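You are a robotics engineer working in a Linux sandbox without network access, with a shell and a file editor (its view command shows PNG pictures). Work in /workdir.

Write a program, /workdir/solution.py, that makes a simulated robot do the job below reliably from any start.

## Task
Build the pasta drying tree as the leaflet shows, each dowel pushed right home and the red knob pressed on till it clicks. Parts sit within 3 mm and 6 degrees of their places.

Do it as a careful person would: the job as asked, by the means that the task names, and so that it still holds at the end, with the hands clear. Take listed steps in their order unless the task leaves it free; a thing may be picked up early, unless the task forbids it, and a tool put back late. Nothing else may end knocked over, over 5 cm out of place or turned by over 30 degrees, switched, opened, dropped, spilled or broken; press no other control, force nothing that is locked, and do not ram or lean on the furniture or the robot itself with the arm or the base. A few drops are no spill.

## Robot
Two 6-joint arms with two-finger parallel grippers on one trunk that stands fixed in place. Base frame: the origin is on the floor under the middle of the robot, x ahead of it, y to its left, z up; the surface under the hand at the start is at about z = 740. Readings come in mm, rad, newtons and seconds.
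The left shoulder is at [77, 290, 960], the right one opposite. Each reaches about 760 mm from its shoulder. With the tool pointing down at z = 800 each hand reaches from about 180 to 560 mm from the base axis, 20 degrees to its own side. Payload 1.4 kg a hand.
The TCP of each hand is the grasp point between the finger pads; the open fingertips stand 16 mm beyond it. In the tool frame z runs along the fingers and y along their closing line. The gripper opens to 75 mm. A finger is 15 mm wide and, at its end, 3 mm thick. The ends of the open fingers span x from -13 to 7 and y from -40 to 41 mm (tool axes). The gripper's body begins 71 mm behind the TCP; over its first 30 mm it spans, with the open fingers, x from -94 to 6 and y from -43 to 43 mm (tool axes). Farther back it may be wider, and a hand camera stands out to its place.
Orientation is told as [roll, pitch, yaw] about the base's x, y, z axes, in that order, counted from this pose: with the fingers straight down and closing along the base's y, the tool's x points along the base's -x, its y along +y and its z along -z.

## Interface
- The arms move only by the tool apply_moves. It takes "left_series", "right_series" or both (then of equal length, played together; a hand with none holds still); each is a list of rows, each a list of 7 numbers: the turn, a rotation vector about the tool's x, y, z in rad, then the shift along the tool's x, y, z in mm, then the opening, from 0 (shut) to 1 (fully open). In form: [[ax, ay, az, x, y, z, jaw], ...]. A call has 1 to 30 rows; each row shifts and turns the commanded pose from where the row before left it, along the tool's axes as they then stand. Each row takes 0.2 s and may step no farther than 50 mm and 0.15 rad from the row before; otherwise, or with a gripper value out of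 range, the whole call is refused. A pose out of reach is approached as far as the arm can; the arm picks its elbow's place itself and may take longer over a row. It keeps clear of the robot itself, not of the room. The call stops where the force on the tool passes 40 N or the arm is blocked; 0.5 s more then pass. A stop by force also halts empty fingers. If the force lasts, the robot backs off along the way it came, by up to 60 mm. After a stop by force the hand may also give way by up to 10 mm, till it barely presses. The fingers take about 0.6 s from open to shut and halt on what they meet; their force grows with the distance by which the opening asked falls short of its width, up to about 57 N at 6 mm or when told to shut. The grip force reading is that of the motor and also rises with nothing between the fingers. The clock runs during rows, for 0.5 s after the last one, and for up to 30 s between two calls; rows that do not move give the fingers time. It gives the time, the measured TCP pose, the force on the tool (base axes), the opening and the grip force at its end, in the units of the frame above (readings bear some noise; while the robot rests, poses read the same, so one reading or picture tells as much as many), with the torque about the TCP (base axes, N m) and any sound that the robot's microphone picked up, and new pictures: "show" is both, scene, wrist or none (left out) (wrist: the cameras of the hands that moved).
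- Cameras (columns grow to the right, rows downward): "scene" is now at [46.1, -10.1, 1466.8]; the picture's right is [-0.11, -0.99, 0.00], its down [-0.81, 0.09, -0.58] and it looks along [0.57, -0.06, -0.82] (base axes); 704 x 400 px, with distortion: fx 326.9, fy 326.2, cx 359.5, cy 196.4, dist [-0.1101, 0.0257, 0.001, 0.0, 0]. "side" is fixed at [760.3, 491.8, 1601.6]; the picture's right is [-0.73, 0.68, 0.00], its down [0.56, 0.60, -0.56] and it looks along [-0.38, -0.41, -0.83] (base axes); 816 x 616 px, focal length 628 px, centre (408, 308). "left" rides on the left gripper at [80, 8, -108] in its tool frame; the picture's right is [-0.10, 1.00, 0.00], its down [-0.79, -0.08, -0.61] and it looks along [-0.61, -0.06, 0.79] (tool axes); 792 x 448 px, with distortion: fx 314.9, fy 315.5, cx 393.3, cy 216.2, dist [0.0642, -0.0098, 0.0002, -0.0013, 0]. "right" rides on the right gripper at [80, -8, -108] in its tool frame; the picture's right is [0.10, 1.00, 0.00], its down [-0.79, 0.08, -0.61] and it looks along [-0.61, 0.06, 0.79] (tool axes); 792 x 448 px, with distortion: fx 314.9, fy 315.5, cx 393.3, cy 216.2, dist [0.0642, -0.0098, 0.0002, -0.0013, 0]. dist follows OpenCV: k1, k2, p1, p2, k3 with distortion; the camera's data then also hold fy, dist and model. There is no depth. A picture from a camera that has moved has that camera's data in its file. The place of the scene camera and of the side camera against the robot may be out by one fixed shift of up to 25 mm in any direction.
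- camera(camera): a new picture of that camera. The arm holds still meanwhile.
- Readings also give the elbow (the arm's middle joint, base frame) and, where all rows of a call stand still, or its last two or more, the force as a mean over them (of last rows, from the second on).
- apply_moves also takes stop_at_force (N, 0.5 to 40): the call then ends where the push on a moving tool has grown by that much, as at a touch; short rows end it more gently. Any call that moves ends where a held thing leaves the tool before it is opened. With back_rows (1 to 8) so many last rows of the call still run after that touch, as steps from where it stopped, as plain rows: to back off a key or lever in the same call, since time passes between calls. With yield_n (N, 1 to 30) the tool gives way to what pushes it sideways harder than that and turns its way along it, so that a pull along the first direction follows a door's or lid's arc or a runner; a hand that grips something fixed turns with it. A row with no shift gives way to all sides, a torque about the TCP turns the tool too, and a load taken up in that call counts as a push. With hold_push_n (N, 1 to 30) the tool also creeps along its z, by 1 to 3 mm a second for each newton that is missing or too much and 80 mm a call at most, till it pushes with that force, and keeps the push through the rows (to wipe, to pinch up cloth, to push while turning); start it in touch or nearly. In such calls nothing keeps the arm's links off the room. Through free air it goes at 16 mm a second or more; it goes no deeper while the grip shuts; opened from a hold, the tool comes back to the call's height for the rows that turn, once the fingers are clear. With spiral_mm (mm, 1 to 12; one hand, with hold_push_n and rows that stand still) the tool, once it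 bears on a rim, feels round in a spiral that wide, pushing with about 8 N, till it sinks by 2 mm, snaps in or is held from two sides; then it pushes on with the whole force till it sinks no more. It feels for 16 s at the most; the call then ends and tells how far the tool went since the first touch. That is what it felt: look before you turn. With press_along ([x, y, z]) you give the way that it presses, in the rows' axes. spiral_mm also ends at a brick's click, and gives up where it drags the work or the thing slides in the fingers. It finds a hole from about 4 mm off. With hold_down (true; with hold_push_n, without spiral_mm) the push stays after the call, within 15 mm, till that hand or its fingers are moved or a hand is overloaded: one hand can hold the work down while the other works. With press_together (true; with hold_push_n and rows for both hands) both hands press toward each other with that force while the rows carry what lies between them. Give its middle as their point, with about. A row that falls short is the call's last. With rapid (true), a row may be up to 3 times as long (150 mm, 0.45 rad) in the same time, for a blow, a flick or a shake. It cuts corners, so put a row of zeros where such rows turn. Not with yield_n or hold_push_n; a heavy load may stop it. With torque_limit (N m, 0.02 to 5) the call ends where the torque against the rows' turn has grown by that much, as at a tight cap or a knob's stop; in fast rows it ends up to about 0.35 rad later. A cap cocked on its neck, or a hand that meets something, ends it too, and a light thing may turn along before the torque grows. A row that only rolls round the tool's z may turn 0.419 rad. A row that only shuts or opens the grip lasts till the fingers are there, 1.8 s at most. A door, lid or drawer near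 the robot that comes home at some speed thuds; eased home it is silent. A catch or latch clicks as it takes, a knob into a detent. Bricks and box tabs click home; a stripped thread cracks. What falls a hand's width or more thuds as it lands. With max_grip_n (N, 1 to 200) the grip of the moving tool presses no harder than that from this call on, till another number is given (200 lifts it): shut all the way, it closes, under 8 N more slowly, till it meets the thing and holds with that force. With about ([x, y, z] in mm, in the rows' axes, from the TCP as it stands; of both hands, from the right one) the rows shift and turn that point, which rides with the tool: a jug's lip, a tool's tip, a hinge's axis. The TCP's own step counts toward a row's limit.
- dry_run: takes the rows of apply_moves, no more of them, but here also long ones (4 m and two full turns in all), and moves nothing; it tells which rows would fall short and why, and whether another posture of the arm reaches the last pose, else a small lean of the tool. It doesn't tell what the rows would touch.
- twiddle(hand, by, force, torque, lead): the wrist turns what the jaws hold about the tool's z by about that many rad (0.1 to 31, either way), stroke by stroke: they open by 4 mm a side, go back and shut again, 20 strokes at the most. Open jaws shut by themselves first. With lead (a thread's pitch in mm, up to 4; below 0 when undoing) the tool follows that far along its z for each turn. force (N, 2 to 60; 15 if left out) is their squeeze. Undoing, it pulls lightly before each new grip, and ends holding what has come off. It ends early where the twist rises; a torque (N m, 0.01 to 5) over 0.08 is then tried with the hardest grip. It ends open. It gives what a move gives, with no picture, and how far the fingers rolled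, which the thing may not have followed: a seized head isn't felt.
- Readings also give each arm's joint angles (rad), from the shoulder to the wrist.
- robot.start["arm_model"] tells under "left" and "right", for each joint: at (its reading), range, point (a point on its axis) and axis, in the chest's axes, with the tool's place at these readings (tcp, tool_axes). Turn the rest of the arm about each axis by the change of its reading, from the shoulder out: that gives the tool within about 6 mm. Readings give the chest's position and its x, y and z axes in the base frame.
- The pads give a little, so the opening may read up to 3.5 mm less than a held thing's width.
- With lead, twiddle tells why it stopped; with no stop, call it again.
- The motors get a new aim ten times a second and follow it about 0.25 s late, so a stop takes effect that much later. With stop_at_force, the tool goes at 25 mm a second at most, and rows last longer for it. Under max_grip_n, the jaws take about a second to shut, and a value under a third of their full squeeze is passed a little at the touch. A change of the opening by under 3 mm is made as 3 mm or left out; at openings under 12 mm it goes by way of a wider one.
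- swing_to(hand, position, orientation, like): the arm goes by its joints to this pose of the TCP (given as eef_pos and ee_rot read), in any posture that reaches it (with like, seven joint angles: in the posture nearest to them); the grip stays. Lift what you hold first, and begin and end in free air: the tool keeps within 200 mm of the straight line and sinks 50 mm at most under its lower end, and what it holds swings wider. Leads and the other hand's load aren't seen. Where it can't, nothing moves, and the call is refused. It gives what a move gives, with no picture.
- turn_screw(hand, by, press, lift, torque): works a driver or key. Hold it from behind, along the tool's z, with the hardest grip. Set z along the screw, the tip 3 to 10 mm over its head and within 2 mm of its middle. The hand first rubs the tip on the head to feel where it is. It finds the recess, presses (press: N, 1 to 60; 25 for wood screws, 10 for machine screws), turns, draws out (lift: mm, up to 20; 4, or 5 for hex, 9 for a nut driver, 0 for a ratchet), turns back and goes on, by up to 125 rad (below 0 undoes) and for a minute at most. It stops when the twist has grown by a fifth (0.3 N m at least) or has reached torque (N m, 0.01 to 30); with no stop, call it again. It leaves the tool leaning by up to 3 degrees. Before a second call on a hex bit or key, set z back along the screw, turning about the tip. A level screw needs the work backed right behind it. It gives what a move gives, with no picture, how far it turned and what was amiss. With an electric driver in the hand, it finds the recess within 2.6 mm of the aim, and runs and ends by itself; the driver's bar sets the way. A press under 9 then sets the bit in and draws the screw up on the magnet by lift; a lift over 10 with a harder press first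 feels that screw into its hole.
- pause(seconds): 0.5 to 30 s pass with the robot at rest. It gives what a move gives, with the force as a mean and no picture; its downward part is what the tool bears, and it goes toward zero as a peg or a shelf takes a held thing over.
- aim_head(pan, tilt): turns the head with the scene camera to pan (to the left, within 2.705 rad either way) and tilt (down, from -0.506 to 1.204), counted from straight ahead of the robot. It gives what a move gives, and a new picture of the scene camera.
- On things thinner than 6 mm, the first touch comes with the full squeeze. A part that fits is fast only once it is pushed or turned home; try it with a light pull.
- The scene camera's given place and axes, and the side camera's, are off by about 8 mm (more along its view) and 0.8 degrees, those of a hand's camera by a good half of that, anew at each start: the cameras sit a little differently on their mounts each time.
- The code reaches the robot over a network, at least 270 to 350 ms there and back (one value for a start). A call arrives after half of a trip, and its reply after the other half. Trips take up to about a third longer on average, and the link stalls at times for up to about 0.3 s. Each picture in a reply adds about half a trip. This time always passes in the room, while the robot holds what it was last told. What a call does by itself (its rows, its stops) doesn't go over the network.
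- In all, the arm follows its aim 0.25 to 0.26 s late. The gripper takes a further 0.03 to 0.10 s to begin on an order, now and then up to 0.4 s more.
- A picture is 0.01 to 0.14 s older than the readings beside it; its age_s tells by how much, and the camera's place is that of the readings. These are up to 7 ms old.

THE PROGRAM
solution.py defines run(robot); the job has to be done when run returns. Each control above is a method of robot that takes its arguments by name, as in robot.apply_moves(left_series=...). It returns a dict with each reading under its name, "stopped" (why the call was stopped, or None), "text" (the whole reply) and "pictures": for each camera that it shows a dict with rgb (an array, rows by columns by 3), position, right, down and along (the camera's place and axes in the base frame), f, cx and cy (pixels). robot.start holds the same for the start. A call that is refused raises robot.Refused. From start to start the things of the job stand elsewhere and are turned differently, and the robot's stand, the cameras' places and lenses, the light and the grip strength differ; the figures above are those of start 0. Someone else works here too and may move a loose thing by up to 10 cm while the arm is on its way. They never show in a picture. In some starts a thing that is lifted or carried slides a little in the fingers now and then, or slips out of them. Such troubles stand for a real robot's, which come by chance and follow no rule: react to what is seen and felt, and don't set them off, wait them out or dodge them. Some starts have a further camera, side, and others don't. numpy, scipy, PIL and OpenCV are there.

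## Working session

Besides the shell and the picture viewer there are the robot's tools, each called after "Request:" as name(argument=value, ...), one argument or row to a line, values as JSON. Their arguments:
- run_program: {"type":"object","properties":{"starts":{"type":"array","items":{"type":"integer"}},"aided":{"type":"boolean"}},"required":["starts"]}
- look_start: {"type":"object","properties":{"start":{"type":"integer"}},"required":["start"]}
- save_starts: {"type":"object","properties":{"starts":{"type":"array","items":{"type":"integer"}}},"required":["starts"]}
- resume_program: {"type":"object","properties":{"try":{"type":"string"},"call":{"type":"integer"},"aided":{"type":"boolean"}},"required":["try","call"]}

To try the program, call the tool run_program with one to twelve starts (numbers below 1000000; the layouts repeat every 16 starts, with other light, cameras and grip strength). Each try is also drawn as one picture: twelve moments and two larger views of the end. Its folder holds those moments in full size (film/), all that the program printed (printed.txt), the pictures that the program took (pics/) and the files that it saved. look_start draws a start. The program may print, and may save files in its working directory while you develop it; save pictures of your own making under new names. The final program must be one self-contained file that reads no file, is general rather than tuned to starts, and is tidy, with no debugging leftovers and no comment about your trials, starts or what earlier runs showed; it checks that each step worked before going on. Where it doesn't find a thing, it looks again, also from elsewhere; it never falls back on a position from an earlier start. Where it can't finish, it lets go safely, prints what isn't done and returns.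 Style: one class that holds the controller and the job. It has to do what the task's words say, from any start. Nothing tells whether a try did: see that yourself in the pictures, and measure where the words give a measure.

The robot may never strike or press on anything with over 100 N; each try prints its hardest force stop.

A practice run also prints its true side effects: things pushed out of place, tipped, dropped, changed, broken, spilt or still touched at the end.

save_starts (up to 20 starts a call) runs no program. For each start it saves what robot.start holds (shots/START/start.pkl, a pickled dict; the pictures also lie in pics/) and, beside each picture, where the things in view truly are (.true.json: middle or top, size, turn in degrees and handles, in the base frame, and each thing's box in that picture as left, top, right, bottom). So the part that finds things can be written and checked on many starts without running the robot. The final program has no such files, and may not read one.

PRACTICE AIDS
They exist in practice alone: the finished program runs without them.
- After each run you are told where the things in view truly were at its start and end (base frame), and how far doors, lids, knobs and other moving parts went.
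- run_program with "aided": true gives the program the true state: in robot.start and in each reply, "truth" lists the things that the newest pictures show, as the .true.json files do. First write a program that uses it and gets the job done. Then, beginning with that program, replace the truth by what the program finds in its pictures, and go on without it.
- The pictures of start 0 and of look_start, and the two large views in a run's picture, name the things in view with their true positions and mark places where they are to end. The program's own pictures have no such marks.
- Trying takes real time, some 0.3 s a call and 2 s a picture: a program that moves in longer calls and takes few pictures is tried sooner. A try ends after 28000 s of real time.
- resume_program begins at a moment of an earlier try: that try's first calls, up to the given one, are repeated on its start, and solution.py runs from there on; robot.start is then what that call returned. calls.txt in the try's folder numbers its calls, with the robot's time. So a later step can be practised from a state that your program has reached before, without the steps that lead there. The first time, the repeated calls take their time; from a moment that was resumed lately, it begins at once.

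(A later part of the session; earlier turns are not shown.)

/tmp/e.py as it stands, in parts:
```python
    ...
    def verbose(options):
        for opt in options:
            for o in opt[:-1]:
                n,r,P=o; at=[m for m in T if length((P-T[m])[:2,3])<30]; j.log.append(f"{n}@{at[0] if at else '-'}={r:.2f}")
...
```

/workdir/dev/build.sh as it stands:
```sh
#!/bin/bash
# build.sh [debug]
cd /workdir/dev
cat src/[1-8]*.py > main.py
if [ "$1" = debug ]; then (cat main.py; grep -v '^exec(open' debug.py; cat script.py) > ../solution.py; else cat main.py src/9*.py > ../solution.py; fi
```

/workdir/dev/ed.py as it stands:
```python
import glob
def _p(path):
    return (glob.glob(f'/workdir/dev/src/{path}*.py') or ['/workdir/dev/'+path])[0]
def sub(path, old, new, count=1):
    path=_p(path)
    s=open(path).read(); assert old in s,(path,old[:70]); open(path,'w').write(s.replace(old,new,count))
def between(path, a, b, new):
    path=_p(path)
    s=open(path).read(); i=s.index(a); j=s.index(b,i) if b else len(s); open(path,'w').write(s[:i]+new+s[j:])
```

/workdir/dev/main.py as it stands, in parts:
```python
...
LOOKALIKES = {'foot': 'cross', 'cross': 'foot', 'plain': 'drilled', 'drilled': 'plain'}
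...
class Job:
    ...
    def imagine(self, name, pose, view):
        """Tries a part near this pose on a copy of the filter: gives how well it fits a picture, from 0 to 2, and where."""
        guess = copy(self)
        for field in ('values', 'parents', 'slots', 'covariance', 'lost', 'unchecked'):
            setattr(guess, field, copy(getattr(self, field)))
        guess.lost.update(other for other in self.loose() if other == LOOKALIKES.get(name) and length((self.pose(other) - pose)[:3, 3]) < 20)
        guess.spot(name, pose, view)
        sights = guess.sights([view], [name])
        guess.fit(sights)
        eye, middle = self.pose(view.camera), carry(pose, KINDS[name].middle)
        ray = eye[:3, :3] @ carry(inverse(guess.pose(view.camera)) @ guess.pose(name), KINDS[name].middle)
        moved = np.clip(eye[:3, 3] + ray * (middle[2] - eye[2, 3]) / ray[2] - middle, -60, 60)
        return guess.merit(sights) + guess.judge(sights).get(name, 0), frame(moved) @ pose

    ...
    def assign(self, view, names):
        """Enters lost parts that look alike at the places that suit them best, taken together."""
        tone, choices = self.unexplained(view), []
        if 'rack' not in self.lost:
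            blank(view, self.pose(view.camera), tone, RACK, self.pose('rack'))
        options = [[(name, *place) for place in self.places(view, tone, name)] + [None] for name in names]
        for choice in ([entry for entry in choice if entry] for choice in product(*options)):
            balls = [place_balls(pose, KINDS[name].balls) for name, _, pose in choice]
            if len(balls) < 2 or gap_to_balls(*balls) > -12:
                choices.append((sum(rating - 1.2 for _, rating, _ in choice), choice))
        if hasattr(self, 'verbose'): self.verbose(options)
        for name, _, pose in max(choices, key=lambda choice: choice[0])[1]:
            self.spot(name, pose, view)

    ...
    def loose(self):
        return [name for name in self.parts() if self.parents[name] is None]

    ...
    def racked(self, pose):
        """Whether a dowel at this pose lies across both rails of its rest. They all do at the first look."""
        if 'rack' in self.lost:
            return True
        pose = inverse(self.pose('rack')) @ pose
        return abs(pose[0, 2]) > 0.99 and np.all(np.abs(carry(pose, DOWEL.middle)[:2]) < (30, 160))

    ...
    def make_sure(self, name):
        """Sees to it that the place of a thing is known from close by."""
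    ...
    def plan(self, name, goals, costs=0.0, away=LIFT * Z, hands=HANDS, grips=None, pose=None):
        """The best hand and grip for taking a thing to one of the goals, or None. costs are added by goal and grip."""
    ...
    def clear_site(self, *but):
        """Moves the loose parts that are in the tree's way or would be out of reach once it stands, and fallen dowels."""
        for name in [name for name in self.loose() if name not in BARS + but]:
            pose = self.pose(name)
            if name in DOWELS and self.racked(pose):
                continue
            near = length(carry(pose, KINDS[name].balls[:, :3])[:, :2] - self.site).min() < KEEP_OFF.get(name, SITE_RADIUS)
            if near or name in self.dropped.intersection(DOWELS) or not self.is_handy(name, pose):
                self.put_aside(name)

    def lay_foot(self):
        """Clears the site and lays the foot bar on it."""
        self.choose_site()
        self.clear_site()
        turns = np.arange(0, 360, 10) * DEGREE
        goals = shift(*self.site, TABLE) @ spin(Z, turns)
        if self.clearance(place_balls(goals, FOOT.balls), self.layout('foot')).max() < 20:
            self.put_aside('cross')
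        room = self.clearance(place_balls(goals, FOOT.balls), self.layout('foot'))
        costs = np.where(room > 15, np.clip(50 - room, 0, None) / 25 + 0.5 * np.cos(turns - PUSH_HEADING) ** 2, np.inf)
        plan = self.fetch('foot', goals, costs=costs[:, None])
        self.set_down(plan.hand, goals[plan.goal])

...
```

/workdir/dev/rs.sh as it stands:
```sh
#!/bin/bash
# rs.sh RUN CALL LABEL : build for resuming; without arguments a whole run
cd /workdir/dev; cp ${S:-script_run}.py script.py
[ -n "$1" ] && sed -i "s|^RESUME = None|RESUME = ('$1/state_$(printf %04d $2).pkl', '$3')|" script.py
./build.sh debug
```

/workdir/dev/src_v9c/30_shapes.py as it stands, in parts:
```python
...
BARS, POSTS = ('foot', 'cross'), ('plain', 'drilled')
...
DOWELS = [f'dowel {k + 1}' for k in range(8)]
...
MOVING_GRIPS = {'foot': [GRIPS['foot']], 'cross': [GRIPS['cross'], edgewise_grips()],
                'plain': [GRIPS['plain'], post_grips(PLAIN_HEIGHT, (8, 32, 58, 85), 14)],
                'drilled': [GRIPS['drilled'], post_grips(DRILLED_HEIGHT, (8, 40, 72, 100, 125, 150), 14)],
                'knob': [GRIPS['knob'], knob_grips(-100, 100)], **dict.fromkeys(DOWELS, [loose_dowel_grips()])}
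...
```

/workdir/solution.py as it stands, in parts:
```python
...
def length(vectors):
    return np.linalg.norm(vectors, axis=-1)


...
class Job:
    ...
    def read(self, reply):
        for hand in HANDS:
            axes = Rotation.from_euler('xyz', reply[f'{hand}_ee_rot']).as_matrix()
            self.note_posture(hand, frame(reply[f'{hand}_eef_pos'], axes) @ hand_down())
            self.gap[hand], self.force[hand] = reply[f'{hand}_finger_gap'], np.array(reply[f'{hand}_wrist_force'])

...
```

```bash
cd /workdir/dev; export OMP_NUM_THREADS=1; python3 - <<'E'
from ed import *
sub('55',"        if hasattr(self, 'verbose'): self.verbose(options)\n","")
sub('85','''        """Moves the loose parts that are in the tree's way or would be out of reach once it stands, and fallen dowels."""
        for name in [name for name in self.loose() if name not in BARS + but]:
            pose = self.pose(name)
            if name in DOWELS and self.racked(pose):
                continue
''','''        """Moves the loose parts that are in the tree's way or would be out of reach once it stands, and fallen dowels.

        A dowel that the tree shields from both hands is left till the tree has turned on.
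        """
        for name in [name for name in self.loose() if name not in BARS + but]:
            pose = self.pose(name)
            if name in DOWELS and (self.racked(pose) or self.is_shielded(name)):
                continue
''')
sub('85','''    def lay_foot(self):''','''    def is_shielded(self, dowel):
        self.make_sure(dowel)
        return self.plan(dowel, self.pose(dowel)[None], grips=MOVING_GRIPS[dowel][0]) is None

    def lay_foot(self):''')
E
cat script_drop4.py; sed -n 1,200p debug.py
```

```text
MAXFAIL = 12
RESUME = None
LAST = 'dowel 3'


class Dropper(Debug):
    def travel(s, hand, goal):
        name = s.taken[hand].name.split()[0] if hand in s.taken else None
        done = s.__dict__.setdefault('drops', [])
        if name == 'dowel' and len(s.placed) not in done and len(done) < 2:
            done.append(len(s.placed))
            share = np.random.default_rng(int(abs(s.joints[hand][0]) * 1e6)).uniform(0.05, 0.95)
            corners = [s.joints[hand], *s.route(hand, goal)]
            way = s.paced(hand, s.aims(hand, np.linspace(corners[0], corners[1], 30)[1:]), 38)[:26]
            k, real = int(share * len(way)), s.robot.robot
            class Open:
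                def apply_moves(_, **series):
                    for row in series[f'{hand}_series'][k:]:
                        row[6] = min(1, (s.gap[hand] + 10) / 75)
                    return real.apply_moves(**series)
            s.robot.robot = Open()
            try:
                s.send({hand: way[:k + 3]})
            finally:
                s.robot.robot = real
            s.set_jaws(hand, 0.0)
            s.note('DROP', name, s.pose(f'{hand} hand')[:3, 3].round(), s.gap[hand])
            raise RuntimeError('test drop')
        super().travel(hand, goal)

    def survey(s):
        super().survey()
        s.note('LYING', [(t['name'], t['centre'], t['yaw'], t['tilt']) for t in s.robot.truth or []
                         if t['name'] != 'dowel' and t['tilt'] > 5 or t['name'] == 'dowel' and abs(t['centre'][2] - 761) > 1.5],
               [(n, carry(s.pose(n), KINDS[n].middle).round(), s.pose(n)[:3, 2].round(2)) for n in s.loose() if n in s.unchecked and (
                   n in POSTS and s.pose(n)[2, 2] < 0.5 or n in DOWELS and s.pose(n)[2, 3] < 757)], s.missing())


def run(robot):
    j = Dropper(robot, RESUME and RESUME[0])
    steps = j.steps(); labels = [l for l, _ in steps]
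    steps = steps[:labels.index(LAST) + 1]
    if RESUME:
        label = RESUME[1].lstrip('!'); j.fails = 0
        steps = steps[labels.index(label):]
        if RESUME[1][0] == '!':
            steps = [('recover', lambda: Job.recover(j))] + steps
    j.steps = lambda: steps
    try:
        j.run()
    except SystemExit:
        pass

import pickle, time, traceback, resource
np.set_printoptions(precision=2, suppress=True, linewidth=200)
TRUE = {'pegged foot bar': 'foot', 'cross bar': 'cross', 'plain post': 'plain', 'drilled post': 'drilled', 'top knob': 'knob'}


class Spy:
    def __init__(s, robot, job):
        s.robot, s.job, s.start, s.calls, s.Refused, s.pics = robot, job, robot.start, 0, robot.Refused, []
        s.truth, s.clock = robot.start.get('truth'), 0

    def __getattr__(s, name):
        def call(**k):
            r = getattr(s.robot, name)(**k)
            s.calls += 1
            s.clock = r.get('clock', s.clock)
            if r.get('truth'):
                s.truth = r['truth']
            for cam, p in r.get('pictures', {}).items():
                s.pics.append((s.calls, cam))
                if False:
                    pickle.dump(dict(picture=p, truth=r.get('truth'), state=s.job.state()), open(f'pic_{s.job.base + s.calls:04d}_{cam}.pkl', 'wb'))
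            if r.get('stopped') or any(w in r.get('text', '').lower() for w in ('sound', 'click', 'thud', 'heard', 'short')):
                s.job.note('TEXT', [l for l in r['text'].split('\n') if not l.startswith(('left_', 'right_', 'chest', 'head', 'clock', 'left joints', 'right joints'))])
            return r
        return call


class Debug(Job):
    def __init__(s, robot, path=None):
        s.file, s.base = open('notes.txt', 'w'), 0
        if path:
            s.robot = Spy(robot, s); s.restore('/workdir/runs/' + path)
        else:
            super().__init__(Spy(robot, s))

    def state(s):
        return {k: v for k, v in s.__dict__.items() if k not in ('robot', 'file', 'recover', 'steps')}

    def checkpoint(s, tag):
        if not hasattr(s, 'aim'): return
        state = s.state(); state['base'] = s.base + s.robot.calls
        pickle.dump(state, open(f'state_{state["base"]:04d}.pkl', 'wb'))
        s.note('CHECKPOINT', tag)

    def restore(s, path):
        s.__dict__.update(pickle.load(open(path, 'rb')))

    def note(s, *a):
        print(f'[{s.base + s.robot.calls} {s.robot.clock:.0f}s]', *a, file=s.file, flush=True)

    def support(s, name, sights):
        v = s.sup[name] = super().support(name, sights)
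        return v

    def see(s, views, names=None):
        t = time.time(); s.sup = {}
        n = s.base + s.robot.calls; s.count = s.count + 1 if s.__dict__.get('seen_at') == n else 1; s.seen_at = n
        packed = [{**vars(v), 'tone': None, 'image': cv2.imencode('.png', np.clip(v.image + 0.5, 0, 255).astype(np.uint8), [16, 1])[1]} for v in views]
        pickle.dump(dict(state=s.state(), views=packed, names=names, truth=s.robot.truth), open(f'see_{n:04d}_{s.count}.pkl', 'wb'))
        seen = super().see(views, names)
        s.note('see', ''.join(v.camera[0] for v in views), ' '.join(f'{n.replace("dowel ", "d")}={100*v:.0f}' for n, v in sorted(s.sup.items())),
               'MISSED' * any(v <= FOUND for v in seen.values()), *[n.replace('dowel ', 'd') for n in seen if seen[n] <= FOUND], f'{time.time() - t:.1f}s')
        return seen

    def follow(s, names, *cameras):
        s.asked = names; before = {n: s.values[n] for n in names}
        missing = super().follow(names, *cameras); s.asked = None
        for n in names:
            d = twist_of(inverse(before[n]) @ s.values[n])
            if length(d * (1, 1, 1, 80, 80, 0)) > 5 and s.parents[n]:
                s.note('SLID', n, d[:3].round(1), np.degrees(d[3:]).round(1), f'{s.sup.get(n, -1):.2f}')
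        return missing

    def refit(s, name, views):
        s.merits = []; t = time.time(); v = super().refit(name, views)
        s.note('refit', name, f'{v:.2f} merit', ' '.join(f'{100*m:.0f}' for m in s.merits), f'{time.time() - t:.1f}s')
        return v

    def merit(s, sights):
        s.__dict__.setdefault('merits', []).append(Job.merit(sights)); return s.merits[-1]

    def tow(s, name):
        s.note('TOW', name); super().tow(name); s.note('true', [t for t in s.robot.truth or [] if TRUE.get(t['name']) == name])

    def miss(s, name, base, place):
        m = super().miss(name, base, place)
        if name in DOWELS:
            R = (s.pose(base) @ place)[:3, :3]; U = np.c_[Z, np.cross(R[:, 2], Z), R[:, 2]].T @ R
        else:
            U = np.eye(3)
        text = f'miss {name} {(U @ m[:3]).round(1)} {np.degrees(U @ m[3:]).round(1)}'
        if text != s.__dict__.get('said'):
            s.note(text); s.said = text
        return m

    def attempt(s, label, step):
        s.note('STEP', label); s.checkpoint(label); t = time.time()
        def traced(f):
            def g():
                try:
                    f()
                except Exception as e:
                    s.fails = s.__dict__.get('fails', 0) + 1
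                    s.note('FAIL', label, repr(e), ' < '.join(f'{x.name}:{x.lineno}' for x in traceback.extract_tb(e.__traceback__)[:0:-1][:7]))
                    s.checkpoint('failed')
                    if s.fails > MAXFAIL or not isinstance(e, RuntimeError):
                        raise SystemExit
                    raise
            return g
        s.recover = traced(lambda: Job.recover(s))
        ok = super().attempt(label, traced(step))
        del s.recover
        s.note('DONE', label, ok, f'{time.time() - t:.0f}s real', f'{time.process_time():.0f}s cpu', f'{resource.getrusage(0).ru_maxrss // 1024}MB')
        return ok

    def take_hold(s, name, plan):
        g = plan.grip
        d = f'p{np.degrees(np.arcsin(-g[2,2])):.0f}@{g[2,3]:.0f}' if name in DOWELS else f'p{np.degrees(np.arccos(-g[2,2])):.0f} {g[:3,3].round()}'
        s.note('GRIP', name, plan.hand, d, f'cost {plan.cost:.1f}')
        super().take_hold(name, plan)
        s.note('gap', s.gap[plan.hand])

    def lean(s, postures, point, forces):
        super().lean(postures, point, forces)
        if any(length(f) for f in forces.values()):
            s.note('lean', ' '.join(f'{h} {length(f):.0f} felt {s.force[h] @ unit(f + 1e-9):.0f} err {np.abs(s.aim[h] - s.joints[h]).max():.2f}' for h, f in forces.items()))

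    def feel(s, name, base):
        z = super().feel(name, base)
        s.note('true', s.depth(name, base))
        return z

    def depth(s, name, base):
        T = s.robot.truth or []
        post = [t for t in T if t['name'] == 'drilled post']
        if name in DOWELS and post:
            mine = carry(s.pose(name), DOWEL.middle)
            d = min((t for t in T if t['name'] == 'dowel'), key=lambda t: length(t['centre'] - mine), default=None)
            return d and f"r {length((np.array(d['centre']) - post[0]['centre'])[:2]):.1f} tilt {d['tilt']} post {post[0]['centre']} {post[0]['tilt']}"
        return s.true(name, base)

    def true(s, name, base='foot'):
        T = {TRUE.get(t['name']): t for t in s.robot.truth or []}
        if name in T and base in T:
            return f"{np.array(T[name]['centre']) - T[base]['centre']} z{T[name]['foot_top_z']} yaw{T[name]['yaw'] - T[base]['yaw']} tilt{T[name]['tilt']}"

    def errors(s):
        out = []
        for t in s.robot.truth or []:
            name = TRUE.get(t['name'])
            if name in s.things():
                P = s.pose(name); c = carry(P, np.array([0, 0, t['size'][2] / 2]))
                out.append(f"{name} {c - t['centre']} {wrapped(np.degrees(heading(P[:3, 0])) - t['yaw'], 360 if name == 'drilled' else 180):.1f} tilt{t['tilt']}")
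        s.note('errors', ' | '.join(out))


exec(open('/workdir/dev/script.py').read())
```

```bash
cd /workdir; ls runs | tail -30; ls runs/050_start41 | head -40; cat runs/050_start41/printed.txt | tail -30
```

```text
047_start72
047_start82
048_start50
048_start51
048_start58
048_start82
049_start28
049_start47
049_start48
049_start49
049_start50
049_start52
049_start53
049_start54
049_start55
049_start59
049_start62
049_start82
050_start32
050_start33
050_start35
050_start37
050_start38
050_start39
050_start40
050_start41
050_start42
050_start43
050_start46
050_start51
calls.txt
film
film.png
notes.txt
pics
printed.txt
see_0010_1.pkl
see_0010_10.pkl
see_0010_11.pkl
see_0010_12.pkl
see_0010_13.pkl
see_0010_14.pkl
see_0010_2.pkl
see_0010_3.pkl
see_0010_4.pkl
see_0010_5.pkl
see_0010_6.pkl
see_0010_7.pkl
see_0010_8.pkl
see_0010_9.pkl
see_0012_1.pkl
see_0012_2.pkl
see_0015_1.pkl
see_0015_2.pkl
see_0017_1.pkl
see_0019_1.pkl
see_0022_1.pkl
see_0022_2.pkl
see_0026_1.pkl
see_0028_1.pkl
see_0035_1.pkl
see_0037_1.pkl
see_0040_1.pkl
see_0043_1.pkl
see_0046_1.pkl
see_0046_2.pkl
see_0048_1.pkl
see_0050_1.pkl
see_0057_1.pkl
see_0060_1.pkl
Trouble with dowel 1: test drop
Trouble with dowel 1: no hand reaches the dowel
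Trouble with dowel 1: no hand reaches the dowel
Trouble with dowel 1: no hand reaches the dowel
Trouble with dowel 1: no hand reaches the dowel
Trouble with dowel 1: no hand reaches the dowel
Not done: dowel 1, dowel 2, dowel 3.
```

```bash
cd /workdir; grep -n "CHECKPOINT\|FAIL\|DROP\|LYING" runs/050_start41/notes.txt | tail -30; ls runs/050_start41/state*; df -h /workdir | tail -1
```

```text
17:[10 17s] LYING [] [] []
20:[10 17s] CHECKPOINT telling the parts apart
29:[19 58s] CHECKPOINT the foot bar
85:[109 228s] CHECKPOINT the cross bar
90:[112 238s] LYING [] [] []
98:[128 287s] LYING [] [] []
106:[146 342s] LYING [] [] []
168:[211 459s] CHECKPOINT the plain post
172:[216 478s] LYING [] [] []
226:[264 555s] CHECKPOINT the drilled post
264:[306 628s] CHECKPOINT dowel 1
286:[346 704s] DROP dowel [447. 273. 858.] 0.0
287:[346 704s] FAIL dowel 1 RuntimeError('test drop') travel:2354 < bring:1945 < mount:1953 < add_dowel:2039
288:[346 704s] CHECKPOINT failed
292:[355 725s] LYING [('dowel', [627.0, 6.0, 745.0], -166.0, 134)] [('dowel 8', array([627.,  -9., 745.]), array([0.98, 0.22, 0.01]))] []
297:[361 748s] FAIL dowel 1 RuntimeError('no hand reaches the dowel') tow:1813 < tow:2253 < put_aside:1786 < clear_site:2071 < add_dowel:2034
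298:[361 748s] CHECKPOINT failed
300:[363 759s] LYING [('dowel', [627.0, 6.0, 745.0], -166.0, 134)] [('dowel 8', array([627.,  -8., 745.]), array([-0.98, -0.21, -0.  ]))] []
305:[368 776s] FAIL dowel 1 RuntimeError('no hand reaches the dowel') tow:1813 < tow:2253 < put_aside:1786 < clear_site:2071 < add_dowel:2034
306:[368 776s] CHECKPOINT failed
308:[370 788s] LYING [('dowel', [627.0, 6.0, 745.0], -166.0, 134)] [('dowel 8', array([627.,  -7., 745.]), array([-0.98, -0.22, -0.  ]))] []
313:[375 805s] FAIL dowel 1 RuntimeError('no hand reaches the dowel') tow:1813 < tow:2253 < put_aside:1786 < clear_site:2071 < add_dowel:2034
314:[375 805s] CHECKPOINT failed
316:[377 816s] LYING [('dowel', [627.0, 6.0, 745.0], -166.0, 134)] [('dowel 8', array([627.,  -7., 745.]), array([0.98, 0.21, 0.  ]))] []
321:[382 833s] FAIL dowel 1 RuntimeError('no hand reaches the dowel') tow:1813 < tow:2253 < put_aside:1786 < clear_site:2071 < add_dowel:2034
322:[382 833s] CHECKPOINT failed
324:[384 844s] LYING [('dowel', [627.0, 6.0, 745.0], -166.0, 134)] [('dowel 8', array([627.,  -7., 745.]), array([0.98, 0.21, 0.  ]))] []
329:[389 862s] FAIL dowel 1 RuntimeError('no hand reaches the dowel') tow:1813 < tow:2253 < put_aside:1786 < clear_site:2071 < add_dowel:2034
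330:[389 862s] CHECKPOINT failed
333:[389 862s] CHECKPOINT clearing the hands
runs/050_start41/state_0000.pkl
runs/050_start41/state_0010.pkl
runs/050_start41/state_0019.pkl
runs/050_start41/state_0109.pkl
runs/050_start41/state_0211.pkl
runs/050_start41/state_0264.pkl
runs/050_start41/state_0306.pkl
runs/050_start41/state_0346.pkl
runs/050_start41/state_0361.pkl
runs/050_start41/state_0368.pkl
runs/050_start41/state_0375.pkl
runs/050_start41/state_0382.pkl
runs/050_start41/state_0389.pkl
/dev/vda        252G   12G   70G  15% /
```

```bash
cd /workdir/dev; cat script_run.py; ./rs.sh 050_start41 346 '!dowel 1'; grep -n "^RESUME" ../solution.py; python3 -m py_compile ../solution.py && echo ok
```

```text
MAXFAIL = 5
RESUME = None
def run(robot):
    j = Debug(robot, RESUME and RESUME[0])
    if RESUME:
        label = RESUME[1].lstrip('!'); j.fails = 0
        steps = j.steps(); steps = steps[[l for l, _ in steps].index(label):]
        if RESUME[1][0] == '!':
            steps = [('recover', lambda: Job.recover(j))] + steps
        j.steps = lambda: steps
    try:
        j.run()
    except SystemExit:
        pass
2334:RESUME = ('050_start41/state_0346.pkl', '!dowel 1')
ok
```

Request:
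resume_program(
  try="050_start41",
  call=346,
  aided=true,
)

```text
start 41: the program ran to its end; ended at 1876 s after 596 calls; force stops 0; side effects: none; picture: runs/051_start41/film.png
truly, at the start (base frame, mm): pegged foot bar middle [490.0, 253.0, 768.0], turned 176.0 degrees; cross bar middle [713.0, 8.0, 755.0], turned -1.0 degrees; plain post middle [473.0, -77.0, 800.0], turned 16.0 degrees; drilled post middle [556.0, 20.0, 828.0], turned 64.0 degrees; dowel middle [376.0, 413.0, 761.0], turned -93.0 degrees; dowel middle [416.0, 411.0, 761.0], turned -93.0 degrees; dowel middle [456.0, 409.0, 761.0], turned -93.0 degrees; dowel middle [496.0, 407.0, 761.0], turned -93.0 degrees; dowel middle [536.0, 405.0, 761.0], turned -93.0 degrees; dowel middle [576.0, 404.0, 761.0], turned -93.0 degrees; dowel middle [616.0, 402.0, 761.0], turned -93.0 degrees; dowel middle [656.0, 400.0, 761.0], turned -93.0 degrees; top knob middle [353.0, 1.0, 758.0], turned -107.0 degrees; dowel rest middle [516.0, 406.0, 751.0], turned -93.0 degrees
truly, at the end (base frame, mm): pegged foot bar middle [415.0, -40.0, 768.0], turned -116.0 degrees; cross bar middle [415.0, -40.0, 755.0], turned 64.0 degrees; plain post middle [415.0, -40.0, 830.0], turned -118.0 degrees; drilled post middle [415.0, -40.0, 953.0], turned -119.0 degrees; dowel middle [646.0, -66.0, 745.0], turned -165.0 degrees; dowel middle [342.0, 0.0, 908.0], turned 151.0 degrees; dowel middle [335.0, -66.0, 922.0], turned -162.0 degrees; dowel middle [376.0, -115.0, 937.0], turned -117.0 degrees; dowel middle [439.0, -121.0, 953.0], turned -74.0 degrees; dowel middle [489.0, -81.0, 968.0], turned -29.0 degrees; dowel middle [496.0, -18.0, 984.0], turned 16.0 degrees; dowel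 middle [456.0, 33.0, 999.0], turned 61.0 degrees; top knob middle [542.0, -337.0, 758.0], turned -151.0 degrees; ribbed roller middle [337.0, -835.0, 766.0], turned -90.0 degrees
Trouble with dowel 8: no hand reaches the dowel
Trouble with dowel 8: the dowel is not where it was
Trouble with dowel 8: the dowel is not where it was
Trouble with dowel 8: the dowel is not where it was
Trouble with dowel 8: the dowel is not where it was
```

```bash
cd /workdir/dev; export OMP_NUM_THREADS=1; ./build.sh; python3 -m py_compile ../solution.py && echo compiled; cp ../solution.py solution_v9.py; rm -rf src_v9; cp -r src src_v9; md5sum ../solution.py; wc ../solution.py; awk '{ if (length($0) > 140) print FILENAME": "FNR": "length($0) }' ../solution.py; grep -nE "verbose|pickle|open\(|truth|import os|debug|TODO|start [0-9]" ../solution.py; python3 -m pyflakes ../solution.py 2>&1 | head; grep -n "^class \|print(" ../solution.py
```

```text
compiled
422b0f6c22069d3a557cdb225f9e3b5b  ../solution.py
  2178  14427 121754 ../solution.py
../solution.py: 1032: 141
python3.13: No module named pyflakes
651:class Job:
1969:                    print('The knob is seen to be home, but no click was heard.')
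2158:                print(f'Trouble with {label}: {trouble}')
2172:                print('Not done: ' + ', '.join(label for label, _ in steps[number:]) + '.')
```

```bash
cd /workdir/dev; export OMP_NUM_THREADS=1; python3 - <<'E'
from ed import *
sub('55',"""        guess.lost.update(other for other in self.loose() if other == LOOKALIKES.get(name) and length((self.pose(other) - pose)[:3, 3]) < 20)
""","""        guess.lost.update(other for other in self.loose()
                          if other == LOOKALIKES.get(name) and length((self.pose(other) - pose)[:3, 3]) < 20)
""")
E
./build.sh; python3 -m py_compile ../solution.py && echo compiled; cp ../solution.py solution_v9.py; rm -rf src_v9; cp -r src src_v9; md5sum ../solution.py
python3 - <<'E'
import ast,re
s=open('/workdir/solution.py').read(); t=ast.parse(s)
names=[n.name for n in ast.walk(t) if isinstance(n,ast.FunctionDef)]
for n in t.body:
    if isinstance(n,ast.Assign):
        names+=[x.id for tg in n.targets for x in ast.walk(tg) if isinstance(x,ast.Name)]
print('unused:',[n for n in names if len(re.findall(r'\b'+n+r'\b',s))<2])
print('dupes:',[n for n in set(names) if names.count(n)>1])
E
```

```text
compiled
975c1fc4662e5c0aa33c0834809b3b1e  ../solution.py
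unused: ['__init__']
dupes: ['travel', 'run']
```

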